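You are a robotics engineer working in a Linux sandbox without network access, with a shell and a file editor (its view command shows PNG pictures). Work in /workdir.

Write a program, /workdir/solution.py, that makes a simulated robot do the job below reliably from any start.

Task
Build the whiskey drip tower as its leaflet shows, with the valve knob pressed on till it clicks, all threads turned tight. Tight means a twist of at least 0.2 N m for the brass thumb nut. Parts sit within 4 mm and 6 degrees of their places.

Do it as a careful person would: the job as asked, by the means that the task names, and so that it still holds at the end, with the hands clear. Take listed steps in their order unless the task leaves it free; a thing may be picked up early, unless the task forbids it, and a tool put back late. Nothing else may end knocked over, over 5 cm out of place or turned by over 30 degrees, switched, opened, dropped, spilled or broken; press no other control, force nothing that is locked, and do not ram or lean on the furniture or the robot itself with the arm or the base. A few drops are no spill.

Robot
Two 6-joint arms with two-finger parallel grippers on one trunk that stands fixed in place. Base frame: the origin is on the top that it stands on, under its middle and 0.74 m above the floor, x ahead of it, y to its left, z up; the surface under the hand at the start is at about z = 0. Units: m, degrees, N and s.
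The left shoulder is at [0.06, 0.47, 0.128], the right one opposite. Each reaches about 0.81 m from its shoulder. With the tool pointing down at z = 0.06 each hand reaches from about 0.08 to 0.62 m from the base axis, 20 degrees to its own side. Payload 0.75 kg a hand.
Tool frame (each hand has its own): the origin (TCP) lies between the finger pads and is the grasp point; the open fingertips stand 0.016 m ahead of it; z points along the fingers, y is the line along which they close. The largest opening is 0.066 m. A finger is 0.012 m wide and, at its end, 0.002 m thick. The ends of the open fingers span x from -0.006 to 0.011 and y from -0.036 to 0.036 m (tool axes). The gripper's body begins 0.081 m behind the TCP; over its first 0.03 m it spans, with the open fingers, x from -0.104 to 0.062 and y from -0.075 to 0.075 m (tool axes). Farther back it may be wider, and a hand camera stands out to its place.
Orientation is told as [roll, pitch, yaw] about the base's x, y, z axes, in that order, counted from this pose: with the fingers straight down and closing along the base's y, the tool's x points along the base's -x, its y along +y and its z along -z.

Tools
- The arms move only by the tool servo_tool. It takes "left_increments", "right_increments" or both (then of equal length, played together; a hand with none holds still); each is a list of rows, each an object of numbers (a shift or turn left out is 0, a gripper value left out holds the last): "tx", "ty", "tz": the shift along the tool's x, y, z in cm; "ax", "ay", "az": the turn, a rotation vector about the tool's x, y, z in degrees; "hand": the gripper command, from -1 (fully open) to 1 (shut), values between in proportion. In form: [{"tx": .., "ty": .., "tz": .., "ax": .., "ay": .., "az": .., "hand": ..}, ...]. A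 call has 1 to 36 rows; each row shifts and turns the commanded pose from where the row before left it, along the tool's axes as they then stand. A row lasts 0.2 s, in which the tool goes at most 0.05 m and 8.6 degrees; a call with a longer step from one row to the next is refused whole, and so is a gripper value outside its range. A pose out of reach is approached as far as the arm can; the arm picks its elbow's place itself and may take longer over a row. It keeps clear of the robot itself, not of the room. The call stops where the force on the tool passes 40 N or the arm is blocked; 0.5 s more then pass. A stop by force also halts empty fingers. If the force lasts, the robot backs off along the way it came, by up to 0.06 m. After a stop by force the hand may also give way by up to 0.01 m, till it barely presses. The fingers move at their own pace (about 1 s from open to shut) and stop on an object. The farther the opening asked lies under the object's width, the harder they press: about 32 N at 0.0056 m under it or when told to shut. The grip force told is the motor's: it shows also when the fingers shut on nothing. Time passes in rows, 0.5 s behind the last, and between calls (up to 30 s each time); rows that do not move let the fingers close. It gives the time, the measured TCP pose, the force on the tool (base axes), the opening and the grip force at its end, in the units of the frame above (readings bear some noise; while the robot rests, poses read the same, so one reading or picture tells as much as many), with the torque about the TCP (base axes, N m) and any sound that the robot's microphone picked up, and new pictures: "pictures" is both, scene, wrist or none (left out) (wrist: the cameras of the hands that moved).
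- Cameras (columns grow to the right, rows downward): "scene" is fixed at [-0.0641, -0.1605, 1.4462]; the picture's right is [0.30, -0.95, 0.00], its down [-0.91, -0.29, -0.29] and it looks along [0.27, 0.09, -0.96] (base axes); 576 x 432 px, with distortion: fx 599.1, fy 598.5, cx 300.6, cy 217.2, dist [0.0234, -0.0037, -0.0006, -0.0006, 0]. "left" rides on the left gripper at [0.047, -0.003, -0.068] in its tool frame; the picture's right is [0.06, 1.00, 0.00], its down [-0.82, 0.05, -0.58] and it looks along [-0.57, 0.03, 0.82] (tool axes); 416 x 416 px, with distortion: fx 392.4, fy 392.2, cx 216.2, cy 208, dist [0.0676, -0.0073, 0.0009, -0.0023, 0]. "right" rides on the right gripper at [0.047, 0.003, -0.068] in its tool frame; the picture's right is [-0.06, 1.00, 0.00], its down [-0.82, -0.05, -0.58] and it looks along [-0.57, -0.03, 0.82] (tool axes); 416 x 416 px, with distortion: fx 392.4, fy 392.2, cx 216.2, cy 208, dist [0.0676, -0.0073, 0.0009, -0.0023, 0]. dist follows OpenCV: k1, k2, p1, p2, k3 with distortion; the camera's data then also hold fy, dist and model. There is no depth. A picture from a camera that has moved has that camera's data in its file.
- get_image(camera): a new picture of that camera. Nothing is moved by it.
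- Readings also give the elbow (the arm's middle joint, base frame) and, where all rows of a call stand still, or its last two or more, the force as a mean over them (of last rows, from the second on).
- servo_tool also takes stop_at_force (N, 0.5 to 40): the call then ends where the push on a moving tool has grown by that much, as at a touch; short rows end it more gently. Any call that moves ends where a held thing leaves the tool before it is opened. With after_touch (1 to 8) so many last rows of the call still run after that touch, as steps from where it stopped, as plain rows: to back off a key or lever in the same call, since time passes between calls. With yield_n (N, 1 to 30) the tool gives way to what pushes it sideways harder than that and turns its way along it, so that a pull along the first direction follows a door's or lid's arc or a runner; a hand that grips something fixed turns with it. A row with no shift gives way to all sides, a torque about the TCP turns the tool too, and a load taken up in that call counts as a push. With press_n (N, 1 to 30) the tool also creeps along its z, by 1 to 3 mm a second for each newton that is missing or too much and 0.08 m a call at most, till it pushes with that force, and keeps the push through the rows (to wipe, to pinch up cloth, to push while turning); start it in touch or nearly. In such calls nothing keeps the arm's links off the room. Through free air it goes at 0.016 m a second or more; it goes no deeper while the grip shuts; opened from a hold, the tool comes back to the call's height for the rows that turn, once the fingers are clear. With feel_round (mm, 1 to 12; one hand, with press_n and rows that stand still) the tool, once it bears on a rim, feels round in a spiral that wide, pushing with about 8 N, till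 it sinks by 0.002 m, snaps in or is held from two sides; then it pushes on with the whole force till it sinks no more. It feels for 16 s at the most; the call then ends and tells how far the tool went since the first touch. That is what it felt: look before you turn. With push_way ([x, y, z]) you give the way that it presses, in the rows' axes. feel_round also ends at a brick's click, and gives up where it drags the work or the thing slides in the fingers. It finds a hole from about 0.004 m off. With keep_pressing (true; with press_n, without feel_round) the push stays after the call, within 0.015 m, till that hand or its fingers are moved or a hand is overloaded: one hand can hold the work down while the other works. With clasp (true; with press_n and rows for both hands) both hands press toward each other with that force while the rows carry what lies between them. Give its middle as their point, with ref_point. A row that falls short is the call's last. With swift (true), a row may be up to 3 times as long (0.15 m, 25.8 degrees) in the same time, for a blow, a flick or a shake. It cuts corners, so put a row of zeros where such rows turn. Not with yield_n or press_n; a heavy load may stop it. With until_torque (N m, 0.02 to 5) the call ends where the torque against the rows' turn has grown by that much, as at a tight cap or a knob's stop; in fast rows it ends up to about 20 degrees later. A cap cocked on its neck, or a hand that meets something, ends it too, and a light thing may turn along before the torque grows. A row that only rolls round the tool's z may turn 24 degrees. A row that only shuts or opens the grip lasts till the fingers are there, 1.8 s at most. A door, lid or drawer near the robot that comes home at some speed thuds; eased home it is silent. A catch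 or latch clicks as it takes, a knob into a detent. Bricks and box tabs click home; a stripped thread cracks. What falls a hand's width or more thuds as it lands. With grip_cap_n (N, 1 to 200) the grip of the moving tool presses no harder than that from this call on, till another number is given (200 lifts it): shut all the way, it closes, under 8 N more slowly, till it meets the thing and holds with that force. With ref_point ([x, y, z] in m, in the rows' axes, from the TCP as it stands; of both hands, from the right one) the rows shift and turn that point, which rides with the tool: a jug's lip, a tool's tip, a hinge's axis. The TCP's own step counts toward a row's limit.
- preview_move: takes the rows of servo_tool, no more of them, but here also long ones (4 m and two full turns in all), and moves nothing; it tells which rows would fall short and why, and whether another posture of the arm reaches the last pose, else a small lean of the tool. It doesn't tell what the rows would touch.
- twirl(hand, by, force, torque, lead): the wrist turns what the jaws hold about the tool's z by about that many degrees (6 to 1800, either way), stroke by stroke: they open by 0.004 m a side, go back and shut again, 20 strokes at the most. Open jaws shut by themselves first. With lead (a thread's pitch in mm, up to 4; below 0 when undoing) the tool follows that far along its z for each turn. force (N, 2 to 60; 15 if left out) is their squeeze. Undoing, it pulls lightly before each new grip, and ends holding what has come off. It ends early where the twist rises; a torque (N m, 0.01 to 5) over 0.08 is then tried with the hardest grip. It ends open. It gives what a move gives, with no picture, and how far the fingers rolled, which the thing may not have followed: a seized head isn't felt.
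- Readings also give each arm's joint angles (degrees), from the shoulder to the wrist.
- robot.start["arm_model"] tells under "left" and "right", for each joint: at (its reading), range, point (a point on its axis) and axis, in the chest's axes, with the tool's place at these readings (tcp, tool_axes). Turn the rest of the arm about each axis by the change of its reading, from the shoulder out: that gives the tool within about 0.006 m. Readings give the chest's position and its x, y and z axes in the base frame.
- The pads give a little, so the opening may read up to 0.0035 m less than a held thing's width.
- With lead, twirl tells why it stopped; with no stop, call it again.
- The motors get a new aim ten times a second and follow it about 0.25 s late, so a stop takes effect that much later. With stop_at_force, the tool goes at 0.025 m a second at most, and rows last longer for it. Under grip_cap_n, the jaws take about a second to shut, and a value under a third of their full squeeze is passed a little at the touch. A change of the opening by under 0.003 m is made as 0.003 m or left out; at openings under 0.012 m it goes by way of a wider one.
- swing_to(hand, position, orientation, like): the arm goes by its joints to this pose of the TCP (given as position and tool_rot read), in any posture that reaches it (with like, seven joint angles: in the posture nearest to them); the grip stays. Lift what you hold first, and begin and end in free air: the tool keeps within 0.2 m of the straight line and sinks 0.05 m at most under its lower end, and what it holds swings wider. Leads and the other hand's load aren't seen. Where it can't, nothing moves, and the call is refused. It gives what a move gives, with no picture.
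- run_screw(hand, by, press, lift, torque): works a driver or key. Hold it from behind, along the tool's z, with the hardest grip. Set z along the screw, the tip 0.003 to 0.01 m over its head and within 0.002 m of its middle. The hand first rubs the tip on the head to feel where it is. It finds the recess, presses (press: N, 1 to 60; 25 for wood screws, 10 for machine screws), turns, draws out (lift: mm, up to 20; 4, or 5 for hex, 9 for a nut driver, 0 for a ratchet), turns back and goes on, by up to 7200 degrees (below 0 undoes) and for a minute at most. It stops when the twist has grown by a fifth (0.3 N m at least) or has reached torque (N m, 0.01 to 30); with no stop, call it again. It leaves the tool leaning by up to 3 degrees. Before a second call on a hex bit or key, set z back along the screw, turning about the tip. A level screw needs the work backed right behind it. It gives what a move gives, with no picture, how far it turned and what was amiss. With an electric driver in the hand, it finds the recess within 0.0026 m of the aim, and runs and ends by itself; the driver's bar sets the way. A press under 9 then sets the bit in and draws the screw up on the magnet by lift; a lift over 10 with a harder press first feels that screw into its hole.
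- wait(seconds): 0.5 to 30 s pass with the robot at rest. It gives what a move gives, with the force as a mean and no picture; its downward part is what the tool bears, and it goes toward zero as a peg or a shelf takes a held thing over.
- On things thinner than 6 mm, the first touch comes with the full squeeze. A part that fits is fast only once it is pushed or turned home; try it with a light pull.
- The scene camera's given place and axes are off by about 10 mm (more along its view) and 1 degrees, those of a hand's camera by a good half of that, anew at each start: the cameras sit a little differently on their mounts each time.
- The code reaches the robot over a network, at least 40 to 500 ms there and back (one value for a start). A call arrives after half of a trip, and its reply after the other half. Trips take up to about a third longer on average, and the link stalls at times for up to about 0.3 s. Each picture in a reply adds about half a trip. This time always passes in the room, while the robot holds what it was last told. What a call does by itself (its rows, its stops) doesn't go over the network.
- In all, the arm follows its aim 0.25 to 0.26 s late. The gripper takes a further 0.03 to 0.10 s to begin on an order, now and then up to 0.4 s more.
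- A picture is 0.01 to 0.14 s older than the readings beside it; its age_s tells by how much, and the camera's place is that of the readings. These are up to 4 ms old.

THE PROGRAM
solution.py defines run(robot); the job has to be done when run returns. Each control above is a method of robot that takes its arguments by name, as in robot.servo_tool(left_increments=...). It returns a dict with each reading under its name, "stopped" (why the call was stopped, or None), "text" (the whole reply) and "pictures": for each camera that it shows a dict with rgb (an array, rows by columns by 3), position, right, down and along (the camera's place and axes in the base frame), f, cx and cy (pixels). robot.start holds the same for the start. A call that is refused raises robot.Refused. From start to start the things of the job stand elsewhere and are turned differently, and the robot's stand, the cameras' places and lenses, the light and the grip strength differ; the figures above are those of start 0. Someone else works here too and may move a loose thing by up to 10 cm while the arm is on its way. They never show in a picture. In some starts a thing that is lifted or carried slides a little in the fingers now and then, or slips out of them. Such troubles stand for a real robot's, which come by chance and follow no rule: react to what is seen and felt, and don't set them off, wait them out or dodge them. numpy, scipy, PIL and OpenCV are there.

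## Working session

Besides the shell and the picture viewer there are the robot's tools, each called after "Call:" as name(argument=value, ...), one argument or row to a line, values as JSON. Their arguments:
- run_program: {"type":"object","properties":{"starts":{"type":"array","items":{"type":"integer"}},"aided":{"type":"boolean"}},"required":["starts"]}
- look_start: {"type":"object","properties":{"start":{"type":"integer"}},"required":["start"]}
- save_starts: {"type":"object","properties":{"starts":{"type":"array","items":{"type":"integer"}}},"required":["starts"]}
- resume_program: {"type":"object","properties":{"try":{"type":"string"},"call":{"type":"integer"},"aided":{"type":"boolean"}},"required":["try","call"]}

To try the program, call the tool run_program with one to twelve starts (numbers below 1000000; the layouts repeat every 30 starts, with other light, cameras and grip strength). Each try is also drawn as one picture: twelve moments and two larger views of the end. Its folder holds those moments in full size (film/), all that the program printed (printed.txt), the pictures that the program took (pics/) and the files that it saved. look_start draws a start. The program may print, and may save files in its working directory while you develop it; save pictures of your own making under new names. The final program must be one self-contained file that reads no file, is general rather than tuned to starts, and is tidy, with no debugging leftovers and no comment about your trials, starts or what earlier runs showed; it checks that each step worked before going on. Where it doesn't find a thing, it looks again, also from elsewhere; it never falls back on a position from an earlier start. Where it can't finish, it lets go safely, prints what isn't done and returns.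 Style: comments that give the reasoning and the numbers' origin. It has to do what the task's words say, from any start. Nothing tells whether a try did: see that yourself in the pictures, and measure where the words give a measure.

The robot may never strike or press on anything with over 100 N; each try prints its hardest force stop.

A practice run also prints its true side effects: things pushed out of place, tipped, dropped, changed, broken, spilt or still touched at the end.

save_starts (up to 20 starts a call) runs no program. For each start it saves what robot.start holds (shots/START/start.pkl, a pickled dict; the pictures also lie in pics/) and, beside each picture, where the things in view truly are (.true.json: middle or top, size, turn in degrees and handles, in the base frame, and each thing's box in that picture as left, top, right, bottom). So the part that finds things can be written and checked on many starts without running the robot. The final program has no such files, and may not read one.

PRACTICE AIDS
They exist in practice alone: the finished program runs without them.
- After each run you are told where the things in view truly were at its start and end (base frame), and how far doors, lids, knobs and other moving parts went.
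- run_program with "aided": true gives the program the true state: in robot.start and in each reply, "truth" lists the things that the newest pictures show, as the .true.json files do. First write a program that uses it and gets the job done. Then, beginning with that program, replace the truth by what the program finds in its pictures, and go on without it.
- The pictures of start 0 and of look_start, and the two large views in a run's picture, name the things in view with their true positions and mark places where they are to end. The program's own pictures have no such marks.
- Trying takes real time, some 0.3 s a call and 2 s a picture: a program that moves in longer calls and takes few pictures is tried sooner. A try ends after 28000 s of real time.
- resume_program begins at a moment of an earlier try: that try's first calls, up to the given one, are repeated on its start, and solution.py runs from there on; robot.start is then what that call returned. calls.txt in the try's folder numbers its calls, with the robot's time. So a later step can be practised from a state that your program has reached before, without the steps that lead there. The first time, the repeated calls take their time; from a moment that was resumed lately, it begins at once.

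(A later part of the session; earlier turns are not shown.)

```bash
cd /workdir && ls && wc -l src/*.py dev.py e8.py && cat mk.sh && cat src/a_base.py src/b_arm.py
```

```text
__pycache__
at.sh
ba1.py
cal1.pkl
cal9.pkl
dbg.sh
dev.py
e1.py
e2.py
e3.py
e4.py
e5.py
e6.py
e7.py
e8.py
e9.py
fake.py
fit1.py
fit2.py
geo.py
kin.py
last.sh
lib0.py
lib1.py
log.txt
mk.sh
off.py
pics
runs
sec.py
shots
show.py
solution.py
src
start0
t1.py
t10.py
t11.py
t12.py
t13.py
t2.py
t3.py
t4.py
t5.py
t6.py
t7.py
t8.py
t9.py
tab.py
v
  117 src/a_base.py
  223 src/b_arm.py
  114 src/c_view.py
  100 src/d_cal.py
  208 src/f_room.py
  132 src/g_shape.py
   37 src/h_parts.py
   86 src/i_fit.py
  176 src/j_find.py
  113 src/k_survey.py
   80 src/m_plan.py
  142 src/n_act.py
   42 dev.py
   38 e8.py
 1608 total
#!/bin/bash
cd /workdir; cat src/[a-y]_*.py dev.py "$@" > solution.py; python3 -m py_compile solution.py
import copy
import functools
import itertools
import math

import cv2
import numpy as np
from scipy import linalg, optimize
from scipy.sparse import csgraph
from scipy.spatial.transform import Rotation

MM = 0.001
DEG = math.pi / 180
UP = np.array([0.0, 0.0, 1.0])


class Trouble(Exception):
    """A step went wrong; the caller may look again and have another go."""


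class NoWay(Trouble):
    """No free way was found, and nothing has moved."""


# ---------------------------------------------------------------- geometry

def turn(axis, angle):
    """Rotation matrices about coordinate axis 0, 1 or 2, for one angle or an array of them."""
    angle = np.asarray(angle, float)
    i, j = (axis + 1) % 3, (axis + 2) % 3
    matrix = np.zeros(angle.shape + (3, 3))
    matrix[..., axis, axis] = 1
    matrix[..., i, i] = matrix[..., j, j] = np.cos(angle)
    matrix[..., j, i] = np.sin(angle)
    matrix[..., i, j] = -np.sin(angle)
    return matrix


def frame(position=(0, 0, 0), rotation=np.eye(3)):
    """4 x 4 poses from positions and rotation matrices (both may be stacks)."""
    position, rotation = np.asarray(position, float), np.asarray(rotation, float)
    pose = np.zeros(np.broadcast_shapes(position.shape[:-1], rotation.shape[:-2]) + (4, 4))
    pose[..., :3, :3] = rotation
    pose[..., :3, 3] = position
    pose[..., 3, 3] = 1
    return pose


def turn_pose(yaw):
    return frame(rotation=turn(2, yaw))


def inverse(pose):
    rotation = np.swapaxes(pose[..., :3, :3], -1, -2)
    return frame(-(rotation @ pose[..., :3, 3:])[..., 0], rotation)


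def nudge(six):
    """The pose made of a shift (first three numbers) and a rotation vector."""
    return frame(six[:3], cv2.Rodrigues(np.array(six[3:6], float))[0])


def rotation_vector(rotation):
    return Rotation.from_matrix(rotation).as_rotvec()


def carry(pose, points):
    """Points given in a pose's own axes, in the axes that the pose is given in."""
    return np.asarray(points, float) @ np.swapaxes(pose[..., :3, :3], -1, -2) + (
        pose[..., None, :3, 3] if pose.ndim > 2 else pose[:3, 3])


def raised(pose, height):
    return frame((0, 0, height)) @ pose


def length(vectors):
    return np.linalg.norm(vectors, axis=-1)


def unit(vectors):
    return vectors / np.maximum(length(vectors), 1e-12)[..., None]


def wrap(angle):
    return (angle + math.pi) % (2 * math.pi) - math.pi


def tilt_of(pose):
    return math.acos(np.clip(pose[2, 2], -1, 1))


def yaw_of(pose):
    return math.atan2(pose[1, 0], pose[0, 0])


def leaning(heading, lean):
    """Tool axes with the fingers closing level and leaning from straight down toward `heading`.

    A positive lean has the hand's camera on top, a negative one has it underneath.
    """
    return turn(2, heading) @ turn(1, math.pi - np.asarray(lean)) @ turn(2, math.pi)


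def upright_to(axis):
    """The rotation that tips z onto `axis` by the shortest way."""
    axis = unit(np.asarray(axis, float))
    hinge = np.array([-axis[1], axis[0], 0.0])
    hinge = unit(hinge) if length(hinge) > 1e-9 else np.array([1.0, 0.0, 0.0])
    return cv2.Rodrigues(hinge * math.acos(np.clip(axis[2], -1, 1)))[0]


def between(start, end, count):
    """`count` poses on the straight way from `start` (left out) to `end`."""
    share = np.arange(1, count + 1)[:, None] / count
    spin = Rotation.from_rotvec(share * rotation_vector(start[:3, :3].T @ end[:3, :3]))
    return frame(start[:3, 3] + share * (end[:3, 3] - start[:3, 3]), start[:3, :3] @ spin.as_matrix())


# ---------------------------------------------------------------- the arms

# Link lengths and joint ranges are those of robot.start["arm_model"], unwound to all joints at zero.
UPPER_ARM = np.array([0.05955, 0.0, 0.3])
FOREARM, HAND = 0.3, 0.1997
# The ranges keep some degrees off the stops, off the stretched elbow (11 degrees) and off the
# straight wrist, where the robot's own solver could jump to another posture.
JOINT_LOW = np.array([-170, -95, 26, -165, 14, -171]) * DEG
JOINT_HIGH = np.array([170, 66, 172, 165, 122, 171]) * DEG
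# How far a joint's command has to lead before friction lets it follow; a little under the measured
# values, so that a correction falls short rather than hunting.
DEADBAND = np.array([0.08, 0.45, 0.3, 0.12, 0.15, 0.1]) * DEG
RUN_UP = np.array([0.6, 1.6, 1.4, 0.9, 1.0, 0.8]) * DEG     # enough to take each joint out of its sticking
OPEN = 0.066


class Arm:
    """One arm: its true kinematics (found by calibration) and its moves in joint space."""

    def __init__(self, link, name):
        self.link, self.name = link, name
        self.side = 1.0 if name == "right" else -1.0
        self.shoulder = np.array([0.06, -0.47 * self.side, 0.128])
        self.offset = np.zeros(6)       # true joint angles less the read ones
        self.base = np.eye(4)           # small error in the place of the whole arm
        self.told_mount = inverse(self.read_pose()) @ told_camera(link.reading["pictures"][name])
        self.mount = self.told_mount    # the camera's true place in the tool's axes
        self.aim = self.joints          # the joints' command, leaving aside what holds up the arm's weight
        self.goal, self.sense = None, None      # the last pose arrived at, and the way each joint came to it
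        self.opening = OPEN             # the room that the fingers take up
        self.load = None                # the part in the hand
        self.hold = np.eye(4)           # and its pose in the tool's axes

    def chain(self, joints):
        """Elbow, wrist and tool pose of the ideal arm."""
        q = np.moveaxis(np.asarray(joints, float), -1, 0)
        axes = turn(2, self.side * q[0]) @ turn(1, q[1])
        elbow = self.shoulder + axes @ UPPER_ARM
        axes = axes @ turn(1, q[2])
        wrist = elbow + FOREARM * axes[..., 2]
        axes = axes @ turn(2, self.side * q[3]) @ turn(1, q[4]) @ turn(2, self.side * q[5])
        return elbow, wrist, frame(wrist + HAND * axes[..., 2], axes)

    def unchain(self, pose):
        """Joints of the ideal arm for a tool pose, elbow up; NaN where it is out of reach."""
        reach = pose[..., :3, 3] - HAND * pose[..., :3, 2] - self.shoulder
        upper, crook = length(UPPER_ARM), math.atan2(UPPER_ARM[0], UPPER_ARM[2])
        cosine = ((reach ** 2).sum(-1) - upper ** 2 - FOREARM ** 2) / (2 * upper * FOREARM)
        bend = np.arccos(np.where(abs(cosine) <= 1, cosine, np.nan))
        waist = np.arctan2(reach[..., 1], reach[..., 0])
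        lift = (np.arctan2(length(reach[..., :2]), reach[..., 2]) - crook
                - np.arctan2(FOREARM * np.sin(bend), upper + FOREARM * np.cos(bend)))
        rest = np.swapaxes(turn(2, waist) @ turn(1, lift + bend + crook), -1, -2) @ pose[..., :3, :3]
        return np.stack([self.side * waist, lift, bend + crook,
                         self.side * np.arctan2(rest[..., 1, 2], rest[..., 0, 2]),
                         np.arccos(np.clip(rest[..., 2, 2], -1, 1)),
                         self.side * np.arctan2(rest[..., 2, 1], -rest[..., 2, 0])], -1)

    def tool_at(self, joints):
        return self.base @ self.chain(joints + self.offset)[2]

    def joints_for(self, pose):
        return self.unchain(inverse(self.base) @ pose) - self.offset

    @staticmethod
    def in_range(joints, slack=0.0):
        return ((joints > JOINT_LOW - slack) & (joints < JOINT_HIGH + slack)).all(-1)

    def read_pose(self):
        reading = self.link.reading
        angles = Rotation.from_euler("xyz", reading[self.name + "_tool_rot"], degrees=True)
        return frame(reading[self.name + "_position"], angles.as_matrix() @ np.diag([-1.0, 1.0, -1.0]))

    def finer_joints(self, pose):
        """The pose is told more finely than the joint angles, so take them from it where that agrees."""
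        told = np.delete(self.link.reading[self.name + "_joint angles"], 2) * DEG
        joints = self.unchain(pose)
        return joints if (abs(joints - told) < 0.5 * DEG).all() else told

    @property
    def joints(self):
        return self.finer_joints(self.read_pose())

    @property
    def tool(self):
        return self.tool_at(self.joints)

    @property
    def width(self):
        return self.link.reading[self.name + "_grip_width"]

    @property
    def force(self):
        return np.array(self.link.reading[self.name + "_wrist_force"])

    def play(self, aims, **options):
        """Commands joint aims, one a row, counted on from the last aim; tells why it was stopped, if it was."""
        poses = self.chain(np.vstack([self.aim, aims]))[2]
        steps = inverse(poses[:-1]) @ poses[1:]
        values = np.c_[steps[:, :3, 3] * 100, rotation_vector(steps[:, :3, :3]) / DEG]
        rows = [dict(zip(("tx", "ty", "tz", "ax", "ay", "az"), map(float, row))) for row in values]
        for first in range(0, len(rows), 36):
            reading = self.link.call("servo_tool", **{self.name + "_increments": rows[first:first + 36]}, **options)
            if reading["stopped"]:
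                self.aim = self.joints
                return reading["stopped"]
        self.aim = np.array(aims[-1])
        return None

    def led(self, path, here, lead):
        """Aims for waypoints, with each joint led by its deadband in the way that it last moved."""
        aims = []
        for joints in path:
            moving = abs(joints - here) > 0.03 * DEG
            lead = np.where(moving, np.sign(joints - here) * DEADBAND, lead)
            here = np.where(moving, joints, here)
            aims.append(joints + lead)
        return np.array(aims)

    def follow(self, path, **options):
        """Goes through joint waypoints. Any lag beyond the deadband is put down to sag and made up for."""
        here = self.joints
        lead = np.clip(self.aim - here, -DEADBAND, DEADBAND)
        self.aim = here + lead
        return self.play(self.led(path, here, lead), **options)

    def paced(self, corners, step=0.03, swing=6 * DEG):
        """Waypoints along a polyline in joint space, eased in and out so that the arm does not overshoot."""
        corners = np.vstack([self.joints, corners])
        fine = np.vstack([np.linspace(a, b, 2 + int(abs(b - a).max() / DEG))[1:]
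                          for a, b in zip(corners, corners[1:])])
        fine = np.vstack([corners[0], fine])
        poses = self.chain(fine)[2]
        steps = inverse(poses[:-1]) @ poses[1:]
        effort = np.maximum(length(steps[:, :3, 3]) / step, length(rotation_vector(steps[:, :3, :3])) / swing)
        effort = np.r_[0, np.cumsum(np.maximum(effort, abs(np.diff(fine, axis=0)).max(1) / (12 * DEG)) + 1e-9)]
        speeds = np.ones(math.ceil(effort[-1] + 0.9) + (effort[-1] > 1))
        speeds[0] = 0.6
        speeds[-1] = 0.3
        if len(speeds) > 2:
            speeds[-2] = 0.7
        marks = np.cumsum(speeds) / speeds.sum() * effort[-1]
        return np.stack([np.interp(marks, effort, column) for column in fine.T], -1)

    def straight(self, goal, start=None):
        """Joint waypoints that keep the tool on the straight way to a pose."""
        start = self.tool if start is None else start
        size = max(length(goal[:3, 3] - start[:3, 3]) / 0.01,
                   length(rotation_vector(start[:3, :3].T @ goal[:3, :3])) / (3 * DEG))
        return self.joints_for(between(start, goal, 1 + int(size)))

    def glide(self, goal, step=0.02, **options):
        """Moves the tool straight to a pose."""
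        path = self.straight(goal)
        if not self.in_range(path, 3.5 * DEG).all() or abs(np.diff(np.vstack([self.joints, path]), axis=0)).max() > 1:
            raise Trouble("the %s arm cannot follow a straight way" % self.name)
        return self.follow(self.paced(path, step), **options)

    def arrive(self, goal, way, tolerance=0.3 * MM):
        """Brings the tool to rest at a pose, ready to go on along `way`.

        Friction stops a joint short by an amount that is hard to foresee but the same each time after the same
        run-up. So the run-up is repeated, with the aim trimmed by what was missed.
        """
        end, start = self.joints_for(np.array([goal, frame(-0.014 * way) @ goal]))
        if not self.in_range(np.array([start, end]), 3 * DEG).all():
            raise NoWay("the %s arm cannot get there" % self.name)
        sense = np.where(end > start, 1, -1)
        first = start - sense * np.maximum(RUN_UP - abs(end - start), 0)
        ramp = np.array([first, first, (first + start) / 2, start, (start + end) / 2, end])
        stopped = self.follow(self.paced([first], 0.02))
        trim = sense * DEADBAND
        for _ in range(5):
            stopped = stopped or self.play(ramp + trim - np.outer([2, 0, 0, 0, 0, 0], sense * DEADBAND))
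            if stopped:
                raise Trouble("the %s hand met something: %s" % (self.name, stopped))
            miss = goal[:3, 3] - self.tool[:3, 3]
            say('      arrive', miss / MM, (end - self.joints) / DEG) #D
            if length(miss - way * (miss @ way)) < tolerance and abs(miss @ way) < 4 * tolerance:
                break
            trim = trim + 0.85 * (end - self.joints)
        self.goal, self.sense = goal, sense

    def go_on(self, goal, step=0.012, **options):
        """Goes straight on from the last arrival with the same trim; tells how far the tool is left short."""
        size = max(length(goal[:3, 3] - self.goal[:3, 3]) / step,
                   length(rotation_vector(self.goal[:3, :3].T @ goal[:3, :3])) / (5 * DEG))
        path = self.joints_for(np.r_[self.goal[None], between(self.goal, goal, 1 + int(size))])
        if not self.in_range(path, 4 * DEG).all():
            raise NoWay("the %s arm cannot go on" % self.name)
        lead = self.sense * DEADBAND
        aims = self.led(path[1:], path[0], lead)
        stopped = self.play(aims + (self.aim - path[0] - lead), **options)
        self.goal, self.sense = (self.tool if stopped else goal), np.sign(aims[-1] - path[-1])
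        say('      go_on', (goal[:3, 3] - self.tool[:3, 3]) / MM, 'F', self.force, stopped or '') #D
        return goal[:3, 3] - self.tool[:3, 3]

    def grip(self, opening, **options):
        """Sets the fingers to an opening; 0 shuts them on whatever lies between."""
        hand = float(np.clip(1 - 2 * opening / OPEN, -1, 1))
        self.link.call("servo_tool", **{self.name + "_increments": [{"hand": hand}]}, **options)
        self.opening = self.width

    def look(self):
        picture = self.link.robot.get_image(camera=self.name)["pictures"][self.name]
        joints = self.finer_joints(told_camera(picture) @ inverse(self.told_mount))
        return View(picture, self, joints)


class Link:
    """The robot and its latest readings."""

    def __init__(self, robot):
        self.robot, self.reading = robot, robot.start

    def call(self, control, **arguments):
        try:
            self.reading = getattr(self.robot, control)(**arguments)
        except self.robot.Refused as refusal:
            raise Trouble("%s was refused: %s" % (control, refusal))
        return self.reading
```

```bash
cd /workdir && cat src/c_view.py src/d_cal.py
```

```text
# ---------------------------------------------------------------- pictures

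def told_camera(picture):
    axes = np.array([picture["right"], picture["down"], picture["along"]], float).T
    left, _, right = np.linalg.svd(axes)
    return frame(picture["position"], left @ right)


# The corners of a finger (tool axes; y counts from its pad).
FINGER_CORNERS = np.array([(side * x, y, z) for side in (-1, 1) for x, y, z in (
    (6, 0, 17), (6, 3, 17), (12, 0, 0), (12, 9, 0), (17, 3, -20), (17, 19, -20), (24, 6, -45), (24, 27, -45))]) * MM


EDGE_FLOOR = 0.05   # change of log colour over a pixel; grain and wood texture stay about at this
MAP_RIM = 40        # empty pixels around an edge map, so that a shifted outline never runs off it


class View:
    """A picture of a hand's camera with the lens's distortion taken out, and where it was taken."""

    def __init__(self, picture, arm, joints):
        self.focal = np.array([picture["f"], picture.get("fy", picture["f"])])
        self.centre = np.array([picture["cx"], picture["cy"]])
        lens = np.array([[self.focal[0], 0, self.centre[0]], [0, self.focal[1], self.centre[1]], [0, 0, 1]])
        self.size = np.array(picture["rgb"].shape[1::-1])
        maps = cv2.initUndistortRectifyMap(lens, np.array(picture.get("dist", np.zeros(5)), float), None,
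                                           lens, tuple(self.size), cv2.CV_32FC1)
        self.rgb = cv2.remap(np.asarray(picture["rgb"], np.uint8), *maps, cv2.INTER_CUBIC,
                             borderMode=cv2.BORDER_REPLICATE)
        self.arm, self.joints, self.opening = arm, joints, arm.width
        self.place()

    def place(self):
        self.tool = self.arm.tool_at(self.joints)
        self.pose = self.tool @ self.arm.mount

    @property
    def eye(self):
        return self.pose[:3, 3]

    def project(self, points):
        local = (np.asarray(points, float) - self.eye) @ self.pose[:3, :3]
        return local[..., :2] / np.maximum(local[..., 2:], 1e-3) * self.focal + self.centre

    def bearings(self, pixels):
        """Directions through pixels, in the camera's axes."""
        flat = (np.asarray(pixels, float) - self.centre) / self.focal
        return np.concatenate([flat, np.ones(flat.shape[:-1] + (1,))], -1)

    def on_level(self, pixels, height):
        rays = self.bearings(pixels) @ self.pose[:3, :3].T
        return self.eye + rays * (height - self.eye[2]) / np.minimum(rays[..., 2:], -1e-3)

    def soft(self):
        """Log colours, in which an edge is as strong in shade as in light."""
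        return cv2.GaussianBlur(np.log(self.rgb.astype(np.float32) + 20), (0, 0), 0.7)

    def wood(self):
        """The colour of the table, which fills the redder part of any picture."""
        colours = self.soft[::6, ::6].reshape(-1, 3)
        redness = colours[:, 0] - colours[:, 2]
        return np.median(colours[redness > np.percentile(redness, 90) - 0.2], 0)

    def unhidden(self):
        """Where the hand's own fingers are not in the picture."""
        mask = np.ones(self.size[::-1], np.uint8)
        mask[:4] = mask[-4:] = mask[:, :4] = mask[:, -4:] = 0
        for side in (1, -1):
            corners = (FINGER_CORNERS + (0, self.opening / 2, 0)) * (1, side, 1)
            pixels = self.project(carry(self.pose @ inverse(self.arm.mount), corners))
            outline = cv2.convexHull(np.round(np.clip(pixels, -4000, 4000)).astype(np.int32))
            cv2.polylines(cv2.fillConvexPoly(mask, outline, 0), [outline], True, 0, 15)
        return mask > 0

    def edge_maps(self):
        """Half-size maps, one for each of eight directions, of how well a line that way lies on an edge.

        Edges across the direction count against it, so that speckle and print come out near nothing.
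        """
        slopes = np.stack([cv2.Sobel(self.soft, cv2.CV_32F, i, 1 - i, scale=1 / 8) for i in (1, 0)])
        dx, dy = np.take_along_axis(slopes, np.square(slopes).sum(0).argmax(-1)[None, ..., None], -1)[..., 0]
        thin = cv2.Canny((dx * 1e4).astype(np.int16), (dy * 1e4).astype(np.int16), 100, 100, L2gradient=True) > 0
        size = np.hypot(dx, dy)
        strength = np.clip(size / (0.6 * EDGE_FLOOR) - 0.4, 0, 1) * (thin & self.unhidden) / (size ** 2 + 1e-9)
        cosine, sine = (cv2.GaussianBlur(5 * strength * part, (0, 0), 2)[::2, ::2]
                        for part in (dy * dy - dx * dx, -2 * dx * dy))
        angle = np.arange(8)[:, None, None] * math.pi / 4
        maps = np.clip(cosine * np.cos(angle) + sine * np.sin(angle), -0.5, 1)
        return np.pad((100 * maps).astype(np.int8), ((0, 0), (MAP_RIM, MAP_RIM), (MAP_RIM, MAP_RIM)))

    def prepared(self):
        """Works out what copies of this view can share."""
        return self if self.soft.size and self.unhidden.size else None

    def clear_at(self, pixels):
        column, row = np.moveaxis(np.clip(np.round(pixels), 0, self.size - 1).astype(int), -1, 0)
        return self.unhidden[row, column]

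    def from_above(self, centre, height, half, pitch):
        """The level plane at `height` as seen from straight above: columns along x, rows along y."""
        line = np.arange(-half, half, pitch)
        x, y = np.meshgrid(centre[0] + line, centre[1] + line)
        pixels = self.project(np.stack([x, y, np.full_like(x, height)], -1))
        return sample(self.rgb, pixels, cv2.INTER_CUBIC), self.clear_at(pixels)


def sample(image, pixels, how=cv2.INTER_LINEAR):
    return cv2.remap(image, np.asarray(pixels, np.float32), None, how, borderMode=cv2.BORDER_REPLICATE)


# ---------------------------------------------------------------- calibration on the granite

SLAB_TOP = 0.018
SPECKLE_PITCH = 0.7 * MM    # about one pixel of a view from above the rods


def granite_in(view, centre, half, pitch=1.5 * MM):
    """Where a view shows busy texture that is paler than the wood: only the slab has that over a hand's width."""
    top, seen = view.from_above(centre, SLAB_TOP, half, pitch)
    top = np.log(top.astype(np.float32) + 20)
    grey = top.mean(-1)
    busy = cv2.GaussianBlur(abs(grey - cv2.GaussianBlur(grey, (0, 0), 2)), (0, 0), 2)
    blueness = np.diff(view.soft[::8, ::8, ::2])
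    pale = cv2.GaussianBlur(top[..., 2] - top[..., 0], (0, 0), 3) > np.percentile(blueness, 15) + 0.25
    return (busy > 0.04) & pale & seen, seen


def speckles(view, centre, half=0.14):
    """SIFT features of the slab's plane around `centre`: bearings in the camera's axes, and descriptors."""
    top, seen = view.from_above(centre, SLAB_TOP, half, SPECKLE_PITCH)
    granite = cv2.resize(granite_in(view, centre, half)[0].astype(np.uint8), seen.shape[::-1])
    mask = cv2.erode(granite & seen, np.ones((5, 5), np.uint8))
    spots, descriptors = cv2.SIFT_create(contrastThreshold=0.03).detectAndCompute(
        cv2.cvtColor(top, cv2.COLOR_RGB2GRAY), mask)
    if len(spots) < 8:
        return np.zeros((0, 3)), np.zeros((0, 128), np.float32)
    places = np.array([spot.pt for spot in spots]) * SPECKLE_PITCH - half + centre[:2]
    return view.bearings(view.project(np.c_[places, np.full(len(places), SLAB_TOP)])), descriptors


def on_slab(poses, bearings):
    rays = (poses[..., :3, :3] @ bearings[..., None])[..., 0]
    return poses[..., :2, 3] + rays[..., :2] * (SLAB_TOP - poses[..., 2, 3:]) / rays[..., 2:]


def pair_up(first, second):
    """Index pairs of descriptors that match clearly better than any other (Lowe's ratio)."""
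    if min(len(first), len(second)) < 8:
        return np.zeros((0, 2), int)
    found = cv2.BFMatcher().knnMatch(first, second, k=2)
    return np.array([(a.queryIdx, a.trainIdx) for a, b in found if a.distance < 0.78 * b.distance],
                    int).reshape(-1, 2)


def calibrate(views, centre):
    """Finds each arm's joint offsets and camera mount from views of the level, speckled slab.

    The same speckle has to fall on the same spot of the slab from every view. Returns the views that
    took part with their features, and the disagreement that is left, in metres.
    """
    features = [speckles(view, centre) for view in views]
    pairs, bearings = [], []
    for i, j in itertools.combinations(range(len(views)), 2):
        found = pair_up(features[i][1], features[j][1])
        if len(found) < 20:
            continue
        a, b = features[i][0][found[:, 0]], features[j][0][found[:, 1]]
        _, agree = cv2.findHomography(on_slab(views[i].pose, a) / MM, on_slab(views[j].pose, b) / MM,
                                      cv2.RANSAC, 0.7)
        agree = np.flatnonzero(agree) if agree is not None else []
        if len(agree) >= 20:
            # Speckles come sorted along x, so this spreads a few over what both views show.
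            chosen = agree[np.linspace(0, len(agree) - 1, 9).astype(int)]
            pairs += [(i, j)] * len(chosen)
            bearings.append(np.stack([a[chosen], b[chosen]], 1))
    if not pairs:
        raise Trouble("the views of the foot have nothing in common")
    pairs, bearings = np.array(pairs), np.concatenate(bearings)
    arms = sorted({view.arm for view in views}, key=lambda arm: arm.name)
    owner = np.array([arms.index(view.arm) for view in views])
    joints = np.array([view.joints for view in views])
    # Expected sizes: joint offsets, the mount's and the arm base's shift and turn, and a reading's own error.
    per_arm = np.r_[np.array([0.8, 0.6, 0.6, 3, 3, 3]) * DEG, [8 * MM] * 3, [0.6 * DEG] * 3,
                    6 * MM, 6 * MM, 2 * MM, [0.25 * DEG] * 3]
    sizes = np.r_[np.tile(per_arm, len(arms)), np.full(joints.size, 0.05 * DEG)]

    def cameras(scaled):
        values = scaled * sizes
        read = joints + values[18 * len(arms):].reshape(-1, 6)
        poses = np.zeros((len(views), 4, 4))
        for number, arm in enumerate(arms):
            own = values[18 * number:18 * number + 18]
            arm.offset, arm.mount = own[:6], arm.told_mount @ nudge(own[6:12])
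            arm.base = frame(arm.shoulder) @ nudge(own[12:]) @ frame(-arm.shoulder)
            poses[owner == number] = arm.tool_at(read[owner == number]) @ arm.mount
        return poses

    def gaps(scaled):
        spots = on_slab(cameras(scaled)[pairs], bearings)
        return (spots[:, 0] - spots[:, 1]).ravel()

    solution = optimize.least_squares(lambda x: np.r_[gaps(x) / (0.4 * MM), x], np.zeros(len(sizes)),
                                      loss="soft_l1", f_scale=2.0, max_nfev=30, ftol=1e-4).x
    left_over = np.median(abs(gaps(solution)))
    for view, pose in zip(views, cameras(solution)):
        view.place()
        view.pose = pose
    return [(views[i], features[i]) for i in np.unique(pairs)], left_over
```

```bash
cd /workdir && cat src/f_room.py src/g_shape.py src/h_parts.py
```

```text
# ---------------------------------------------------------------- keeping clear

def drum(pose, radius, bottom, top):
    """An obstacle: a cylinder along the z of `pose`."""
    return pose @ frame((0, 0, (bottom + top) / 2)), (radius, 0.0, (top - bottom) / 2)


def block(pose, low, high):
    """An obstacle: a box between two corners given in the axes of `pose`."""
    low, high = np.array(low, float), np.array(high, float)
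    return pose @ frame((low + high) / 2), tuple((high - low) / 2)


def distances(points, solids):
    """How far each point is outside the nearest of the solids."""
    points = points.astype(np.float32)
    nearest = np.full(points.shape[:-1], 1.0, np.float32)
    flat = points.reshape(-1, 3)
    low, high = flat.min(0) - 0.08, flat.max(0) + 0.08
    for pose, half in solids:
        extent = abs(pose[:3, :3]) @ (half[0], half[1] or half[0], half[2])
        if (pose[:3, 3] + extent < low).any() or (pose[:3, 3] - extent > high).any():
            continue
        x, y, z = abs(pose[:3, :3].T.astype(np.float32) @ (flat - pose[:3, 3].astype(np.float32)).T)
        over = [x - half[0], y - half[1]] if half[1] else [np.sqrt(x * x + y * y) - half[0]]
        over.append(z - half[2])
        outside = np.sqrt(sum(np.maximum(side, 0) ** 2 for side in over))
        np.minimum(nearest, (outside + np.minimum(np.maximum.reduce(over), 0)).reshape(nearest.shape), out=nearest)
    return nearest


# Balls (x, y, z, radius in mm, tool axes) that cover the gripper, as measured in pictures of it.
# A finger's y counts from its pad.
FINGER_BALLS = np.array([(side * x, y, z, radius) for side in (-1, 1) for x, y, z, radius in (
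    (3.5, 1.5, 15, 2), (5, 3, 9, 3), (7.5, 4.5, 1, 4.5), (8.5, 7, -9, 7), (9, 11, -21, 9),
    (12, 15, -35, 12), (13, 16, -49, 12), (7, 15, -64, 12))]) * MM
BODY_BALLS = np.array(
    [(x, y, -84, 13) for x in (-7, 7) for y in (-64, -46, -28, -10, 10, 28, 46, 64)]        # the rail
    + [(-27, 0, -90, 18), (25, 0, -86, 15), (50, 0, -76, 12), (50, 0, -88, 13)]             # plate, camera
    + [(x, y, z, 17) for x in (-101, -78) for y in (-11, 11) for z in (-106, -124)]         # the block opposite
    + [(-52, 0, -112, 20), (-15, 0, -115, 31), (0, 0, -150, 36), (0, 0, -195, 42)]) * MM    # motor and wrist
ARM_RADIUS = 0.04


def hand_balls(opening):
    one = FINGER_BALLS + (0, opening / 2, 0, 0)
    return np.vstack([one, one * (1, -1, 1, 1), BODY_BALLS])


def arm_balls(arm, joints, opening, load_balls=None):
    """Centres (poses x balls x 3) and radii of the balls that cover an arm and what it holds."""
    elbow, wrist, _ = arm.chain(joints + arm.offset)
    balls = hand_balls(opening) if load_balls is None else np.vstack([hand_balls(opening), load_balls])
    links = [elbow + share * (wrist - elbow) for share in np.linspace(0, 0.85, 6)]
    # The upper arm runs straight out and only then bends toward the elbow.
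    upper = (turn(2, arm.side * joints[:, 0]) @ turn(1, joints[:, 1]))[..., 2]
    links += [arm.shoulder + reach * upper for reach in (0.16, 0.23, 0.3)]
    centres = np.concatenate([carry(arm.tool_at(joints), balls[:, :3]), np.stack(links, 1)], 1)
    return centres, np.r_[balls[:, 3], [ARM_RADIUS] * 5, 0.035, 0.045, 0.05, 0.055]


def arm_solids(arm, joints):
    """An arm as an obstacle to the other one, and to its sight."""
    elbow, wrist, _ = arm.chain(joints + arm.offset)
    tool, pad = arm.tool_at(joints), arm.opening / 2
    fingers = [block(tool @ turn_pose(side), (-x, pad + inner, back), (x, pad + outer, front))
               for side in (0, math.pi) for x, inner, outer, back, front in
               np.array([(9, 0, 6, 4, 17), (14, 0, 14, -18, 4), (24, 3, 27, -72, -18)]) * MM]
    return fingers + [block(tool, (-0.03, -0.077, -0.097), (0.03, 0.077, -0.07)),
                      block(tool, (0, -0.012, -0.1), (0.064, 0.012, -0.066)),
                      block(tool, (-0.118, -0.028, -0.14), (0, 0.028, -0.09)), drum(tool, 0.045, -0.24, -0.09),
                      drum(frame(elbow, upright_to(wrist - elbow)), ARM_RADIUS, -0.04, FOREARM)]


class Room:
    """All that an arm must not touch, and ways around it."""

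    def __init__(self, arms):
        self.arms = arms
        self.parts = []
        here = np.eye(4)
        # The table, the walls that close in on it, the camera mast and the arms' own bases.
        self.fixed = [block(here, (-1, -1, -1), (2, 1, 0)), block(here, (0.75, -1, -1), (2, 1, 2)),
                      block(here, (-1, 0.62, -1), (2, 2, 2)), block(here, (-1, -2, -1), (2, -0.58, 2)),
                      drum(here, 0.055, 0, 0.03), drum(here, 0.035, 0, 2)]
        self.fixed += [drum(frame(arm.shoulder * (1, 1, 0)), radius, 0, top)
                       for arm in arms for radius, top in ((0.108, 0.02), (0.075, 0.16))]
        self.unseen = []    # stand-ins for things that have not been looked at yet

    def solids(self, arm, without=()):
        solids = self.fixed
        for part in self.parts:
            if part not in without and all(part is not each.load for each in self.arms):
                solids = solids + part.shape.solids(part.pose)
        for other in self.arms:
            if other is not arm:
                solids = solids + arm_solids(other, other.joints)
                if other.load and other.load not in without:
                    solids = solids + other.load.shape.solids(other.tool @ other.hold)
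        return solids

    def ball_gaps(self, arm, joints, opening=None, load_balls=None, without=()):
        """How far each ball of an arm is from anything, for a stack of postures; -1 where a joint is out of range."""
        joints = np.asarray(joints, float)
        flat = joints.reshape(-1, 6)
        opening = arm.opening if opening is None else opening
        gaps = np.full((len(flat), len(arm_balls(arm, np.zeros((1, 6)), opening, load_balls)[1])), -1.0)
        usable = np.flatnonzero(arm.in_range(flat, 4 * DEG))
        solids = self.solids(arm, without) + self.unseen
        for first in range(0, len(usable), 400):
            some = usable[first:first + 400]
            centres, radii = arm_balls(arm, flat[some], opening, load_balls)
            gaps[some] = distances(centres, solids) - radii
        return gaps.reshape(joints.shape[:-1] + (-1,))

    def gaps(self, arm, joints, **options):
        return self.ball_gaps(arm, joints, **options).min(-1)

    def crowding(self, arm, joints, opening, without=()):
        """A cost for working in each of a stack of postures: near 0 in the open, infinite where it cannot be done."""
        gaps = self.ball_gaps(arm, joints, opening, without=without)
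        # The fingertips are placed to a millimetre or so; the rest of the hand and the arm are known less well.
        needed = np.full(gaps.shape[-1], 12 * MM)
        balls = hand_balls(opening)
        needed[:len(balls)] = 1 * MM + 0.025 * length(balls[:, ::2][:, :2] - (0, 0.016))
        ease = np.maximum(gaps / needed, 0)
        spare = np.minimum(joints - JOINT_LOW, JOINT_HIGH - joints)
        cost = np.exp(0.7 * (1 - ease)).max(-1) + 0.1 * np.exp(0.7 * (1 - ease)).sum(-1)
        cost = cost + np.exp(-np.maximum(spare, 0) / (7 * DEG)).sum(-1)
        return np.where((ease.min(-1) >= 1) & arm.in_range(joints), cost, np.inf)

    def route(self, arm, start, goal, margin):
        """Corners of a free way in joint space: the shortest through a handful of lifted postures."""
        load_balls = arm.load.shape.balls(arm.hold) if arm.load else None
        ends = arm.tool_at(np.array([start, goal]))
        end_gaps = self.gaps(arm, [start, goal], load_balls=load_balls)

        def free(joints):
            # Next to its ends a way may pass as near to things as the ends themselves do.
            away = length(arm.tool_at(joints)[:, None, :3, 3] - ends[:, :3, 3])
            needed = np.minimum(margin, (end_gaps - 1 * MM + 0.15 * away).min(1))
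            return self.gaps(arm, joints, load_balls=load_balls) >= needed

        lifted = [raised(end @ frame((0, 0, -back)), up) for end in ends
                  for back in (0, 0.05, 0.11) for up in (0, 0.03, 0.06, 0.11, 0.18, 0.26) if back or up]
        lifted += [frame(up * UP - back * unit(end[:3, 2] * (1, 1, 0))) @ end for end in ends
                   for back in (0.05, 0.11) for up in (0.01, 0.03, 0.06, 0.11)]
        nodes = arm.joints_for(np.array(lifted))
        chance = np.random.default_rng(0)
        blocked, passed = set(), set()
        nodes = np.vstack([start, goal, nodes[arm.in_range(nodes) & free(np.nan_to_num(nodes))]])
        for _ in range(4):
            tips = arm.tool_at(nodes)[:, :3, 3]
            cost = length(tips[:, None] - tips) + 0.15 * abs(nodes[:, None] - nodes).max(-1) + 0.03
            for _ in range(120):
                for i, j in blocked:
                    cost[i, j] = cost[j, i] = 0
                _, before = csgraph.dijkstra(cost, indices=0, return_predecessors=True)
                if before[1] < 0:
                    break
                way = [1]
                while way[0]:
                    way.insert(0, before[way[0]])
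                for i, j in zip(way, way[1:]):
                    if (i, j) not in passed:
                        count = 3 + int(max(cost[i, j] / max(margin, 0.008), abs(nodes[i] - nodes[j]).max() / (4 * DEG)))
                        if not free(np.linspace(nodes[i], nodes[j], count)[1:-1]).all():
                            blocked.add((i, j))
                            break
                        passed.add((i, j))
                else:
                    return nodes[way[1:]]
            extra = start + chance.random((60, 1)) * (goal - start) + chance.normal(size=(60, 6)) * 0.45
            extra = extra[arm.in_range(extra)]
            nodes = np.vstack([nodes, extra[free(extra)][:14]])
        return None

    def travel(self, arm, goal):
        """Takes an arm through free air to a posture; a narrow way is taken slowly, with a stop at each corner."""
        for margin in (0.022, 0.011, 0.005):
            corners = self.route(arm, arm.joints, goal, margin)
            if corners is not None:
                break
        else:
            raise NoWay("no free way for the %s arm" % arm.name)
        say('      travel', arm.name, len(corners), margin) if margin < 0.02 else 0 #D
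        for leg in corners[:, None] if arm.load or margin < 0.02 else [corners]:
            stopped = arm.follow(arm.paced(leg, min(1.4 * margin + 0.005, 0.03)))
            if stopped:
                raise Trouble("the %s arm met something on its way: %s" % (arm.name, stopped))

    def viewpoints(self, arm, target, ranges, elevations, margin=0.018, without=(), width=0.015):
        """Free postures whose camera has `target` in its middle and in plain sight; and their ways of looking."""
        heading, elevation, roll, distance = (grid.ravel() for grid in np.meshgrid(
            np.arange(0, 360, 20) * DEG, np.array(elevations) * DEG, np.arange(0, 360, 45) * DEG, ranges))
        axes = turn(2, heading) @ turn(1, math.pi / 2 + elevation) @ turn(2, roll)
        eyes = target - axes[..., 2] * distance[:, None]
        joints = arm.joints_for(frame(eyes, axes) @ inverse(arm.mount))
        good = np.flatnonzero(arm.in_range(joints) & (abs(joints[:, 3]) < 100 * DEG))
        if len(good):
            share = np.linspace(0.1, 0.85, 14)[:, None, None]
            sight = distances(eyes[good] + share * (target - eyes[good]), self.solids(arm, without))
            good = good[(sight > width * share[..., 0]).all(0)]
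        if len(good):
            good = good[self.gaps(arm, joints[good]) > margin]
        return joints[good], axes[good, :, 2]


# ---------------------------------------------------------------- the shapes of the parts

class Shape:
    """A part's form in its own axes (origin in the middle of its underside), given in millimetres.

    `turned` lists (x, y, outline) of round pieces; an outline is a closed loop of (radius, height) that
    runs outward along the underside, up the outside and back. `plate` is (low corner, high corner) of a
    flat piece, and `bores` lists (x, y, radius) of the holes through it. `shade` gives the least and the
    greatest (brightness, redness) that it shows, in log colours counted from those of the table.
    """

    GRAIN = 0.25 * MM

    def __init__(self, name, shade, outline=None, turned=(), plate=None, bores=(), glassy=False):
        self.name, self.shade, self.glassy = name, np.array(shade), glassy
        self.turned = [(np.array([x, y, 0]) * MM, np.array(loop, float) * MM)
                       for x, y, loop in ([(0, 0, outline)] if outline else turned)]
        self.plate = None if plate is None else np.array(plate, float) * MM
        self.bores = np.array(bores, float).reshape(-1, 3) * MM
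        self.round = plate is None
        self.height = max([loop[:, 1].max() for _, loop in self.turned] + ([] if self.round else [self.plate[1, 2]]))
        self.radius = self.turned[0][1][:, 0].max() if self.round else length(self.plate[1, :2])
        self.middle = np.array([0, 0, self.height / 2])
        self.sections = []
        for _, loop in self.turned:
            section = np.zeros((loop.max(0) / self.GRAIN + 3).astype(int)[::-1], np.uint8)
            self.sections.append(cv2.fillPoly(section, [np.round(loop / self.GRAIN).astype(np.int32)], 1) > 0)
        self.creases = self.find_creases()

    def find_creases(self):
        """Points, directions and outward normals along all sharp edges."""
        found = []

        def circle(centre, radius, height, outward):
            angle = np.linspace(0, 2 * math.pi, int(np.clip(radius / (0.5 * MM), 14, 48)), endpoint=False)
            ray = np.c_[np.cos(angle), np.sin(angle), 0 * angle]
            found.append((centre + radius * ray + height * UP, np.cross(UP, ray), outward[0] * ray + outward[1] * UP))

        for centre, loop in self.turned:
            ways = unit(np.roll(loop, -1, 0) - loop)
            for (radius, height), way in zip(loop, unit(ways + np.roll(ways, 1, 0))):
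                if radius > 0:
                    circle(centre, radius, height, (way[1], -way[0]))
        if not self.round:
            for level, side in zip(self.plate[:, 2], (-0.7, 0.7)):
                for x, y, radius in self.bores:
                    circle(np.array([x, y, 0]), radius, level, (-0.7, side))
                corners = np.array([(self.plate[i, 0], self.plate[j, 1], level)
                                    for i, j in ((0, 0), (1, 0), (1, 1), (0, 1))])
                for start, end in zip(corners, np.roll(corners, -1, 0)):
                    way = np.tile(unit(end - start), (24, 1))
                    found.append((np.linspace(start, end, 26)[1:-1], way, 0.7 * np.cross(way, UP) + side * UP))
        return [np.vstack(column) for column in zip(*found)]

    def bands(self):
        """(centre, radius, bottom, top) of stacked cylinders that enclose the round pieces."""
        bands = []
        for centre, loop in self.turned:
            for start, end in zip(loop, np.roll(loop, -1, 0)):
                if end[1] > start[1]:
                    marks = np.linspace(start, end, 2 + int(abs(end[0] - start[0]) / (6 * MM)))
                    bands += [(centre, max(a[0], b[0]), a[1], b[1]) for a, b in zip(marks, marks[1:])]
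        return bands

    def solids(self, pose):
        return [drum(pose @ frame(centre), *size) for centre, *size in self.bands] + (
            [] if self.round else [block(pose, *self.plate)])

    def skin(self):
        """Points all over the outside, about a centimetre apart."""
        if not self.round:
            x, y = np.meshgrid(*(np.linspace(low, high, 12) for low, high in self.plate.T[:2]))
            return np.c_[x.ravel(), y.ravel(), np.full(x.size, self.plate[:, 2].mean())]
        return np.array([(radius * math.cos(angle), radius * math.sin(angle), height)
                         for _, radius, bottom, top in self.bands
                         for height in np.linspace(bottom, top, 2 + int((top - bottom) / 0.016))
                         for angle in np.linspace(0, 2 * math.pi, 4 + int(radius / 0.004), endpoint=False)])

    def balls(self, pose):
        return np.c_[carry(pose, self.skin), np.full(len(self.skin), 2 * MM)]

    def contains(self, points):
        inside = np.zeros(points.shape[:-1], bool)
        for (centre, _), section in zip(self.turned, self.sections):
            radius = np.hypot(points[..., 0] - centre[0], points[..., 1] - centre[1])
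            inside |= section[np.clip(np.round(points[..., 2] / self.GRAIN), -1, section.shape[0] - 1).astype(int),
                              np.minimum(np.round(radius / self.GRAIN), section.shape[1] - 1).astype(int)]
        if not self.round:
            solid = ((points > self.plate[0]) & (points < self.plate[1])).all(-1)
            for x, y, radius in self.bores:
                solid &= np.hypot(points[..., 0] - x, points[..., 1] - y) > radius
            inside |= solid
        return inside

    def edges(self, eye):
        """Points and directions of the creases and outlines seen from `eye`, and which are seen directly."""
        found = [self.creases]
        for centre, loop in self.turned:
            to_eye = eye - centre
            for start, end in zip(loop, np.roll(loop, -1, 0)):
                run = end - start
                if run[1] < 2.5 * MM:
                    continue
                # A wall's outline lies where its normal is square to the line of sight.
                cosine = (start[0] + run[0] / run[1] * (to_eye[2] - start[1])) / (length(to_eye[:2]) + 1e-9)
                if abs(cosine) > 0.98:
                    continue
                count = int(np.clip(length(run) / (3.5 * MM), 2, 70))
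                along = start + (np.arange(count)[:, None] + 0.5) / count * run
                for angle in math.atan2(to_eye[1], to_eye[0]) + np.array([-1, 1]) * math.acos(cosine):
                    ray = np.array([math.cos(angle), math.sin(angle), 0])
                    way = np.tile(unit(run[0] * ray + run[1] * UP), (count, 1))
                    found.append((centre + along[:, :1] * ray + along[:, 1:] * UP, way, np.tile(ray, (count, 1))))
        points, ways, outward = (np.vstack(column) for column in zip(*found))
        steps = np.arange(0.5, min(2 * self.radius + self.height, 0.09) / MM, 1.8)[:, None, None] * MM
        direct = ~self.contains(points + 0.6 * MM * outward + steps * unit(eye - points)).any(0)
        shown = direct | self.glassy
        return points[shown], ways[shown], direct[shown]


class Part:
    def __init__(self, shape, pose):
        self.shape, self.pose = shape, pose
        self.fitted = False     # whether it is in its place in the tower

    @property
    def middle(self):
        return carry(self.pose, self.shape.middle)


def tube(bore, outer, height, bevel):
    return [(bore + bevel, 0), (outer, 0), (outer, height), (bore + bevel, height), (bore, height - bevel), (bore, bevel)]


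# Forms and shades are as measured in close pictures of the parts.
PALE, RED, BLACK = ((-0.5, -2), (2, -0.08)), ((-1.2, 0.22), (0.1, 2)), ((-3, -1), (-0.3, 0.15))
WOODEN, WALNUT = ((-0.55, -0.2), (0.35, 0.25)), ((-0.8, -0.35), (-0.12, 0.08))
BRASS, STEEL = ((-0.8, -0.2), (1, 2)), ((-0.5, -0.6), (0.4, 0.05))
ROD_PLACES = [(0, 55), (-55, -40), (55, -40)]
FOOT = Shape("tower foot", PALE, plate=((-90, -75, 0), (90, 85, 18)),
             turned=[(0, 0, [(29.5, 18), (33, 18), (33, 24), (29.5, 24)])]
             + [(x, y, [(0, 18), (4, 18), (4, 249), (3, 250), (0, 250)]) for x, y in ROD_PLACES])
DECK = Shape("walnut tower deck", WALNUT, plate=((-68, -54, 0), (68, 69, 8)),
             bores=[(0, 0, 24.6)] + [(x, y, 5) for x, y in ROD_PLACES])
FLASK = Shape("catch flask", PALE, [(0, 0), (28, 0), (28, 34), (14.8, 54), (14.8, 68), (12.2, 68), (12.2, 53.5),
                                    (25.4, 33.5), (25.4, 3), (0, 3)], glassy=True)
JAR = Shape("clear spice jar", PALE, [(2, 0), (5, 0), (23.7, 13), (23.7, 22), (29, 22), (29, 70), (26, 70), (26, 26),
                                      (2.8, 26)], glassy=True)
TANK = Shape("amber whiskey tank", RED, [(2, 0), (5, 0), (23.7, 13), (23.7, 22), (29, 22), (29, 82), (26.3, 82),
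                                         (26, 26), (4, 26)], glassy=True)
FILTER = Shape("stem filter", PALE, [(0, 0), (24.7, 0), (24.7, 4), (6, 4), (6, 76.5), (4.6, 78), (0, 78)])
BASKET = Shape("spice basket", RED, [(7, 0), (24.7, 0), (24.7, 56), (21.4, 56), (21.4, 4), (7, 4)])
SPREADER = Shape("drip spreader", PALE, [(6.5, 0), (27, 0), (27, 4), (12, 4), (12, 16), (6.5, 16)])
VALVE = Shape("valve rod", STEEL, [(0, 0), (3, 0), (3, 9), (6, 9), (6, 80), (5, 81), (3.5, 81), (3.5, 90), (2.7, 91),
                                   (0, 91)])
LID = Shape("tank lid", WOODEN, [(6.6, 0), (25.3, 0), (25.3, 7), (29, 7), (29, 19), (6.6, 19)])
SHORT = Shape("short copper spacer", RED, tube(4.5, 8, 88, 0.8))
LONG = Shape("long black spacer", BLACK, tube(4.5, 8, 108, 0.8))
NUT = Shape("brass thumb nut", BRASS, [(4.6, 0), (12.8, 0), (12.8, 15), (4.6, 15)])
KNOB = Shape("black valve knob", BLACK, [(4, 0), (11, 0), (11, 14), (9, 17), (0, 17), (0, 10), (4, 10)])
STAND = Shape("ring stand", WOODEN, [(24.5, 0), (29.5, 0), (29.5, 23), (24.5, 23)])
HELD_VALVE = Shape("valve rod in its holder", STEEL, [(0, 0), (9, 0), (9, 13), (6, 13), (6, 83), (5, 84), (3.5, 84),
                                                      (3.5, 93), (2.7, 94), (0, 94)])
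KIT = [STAND] * 2 + [DECK] * 2 + [SHORT, LONG, NUT] * 3 + [
    FLASK, JAR, FILTER, BASKET, SPREADER, TANK, HELD_VALVE, LID, KNOB]
```

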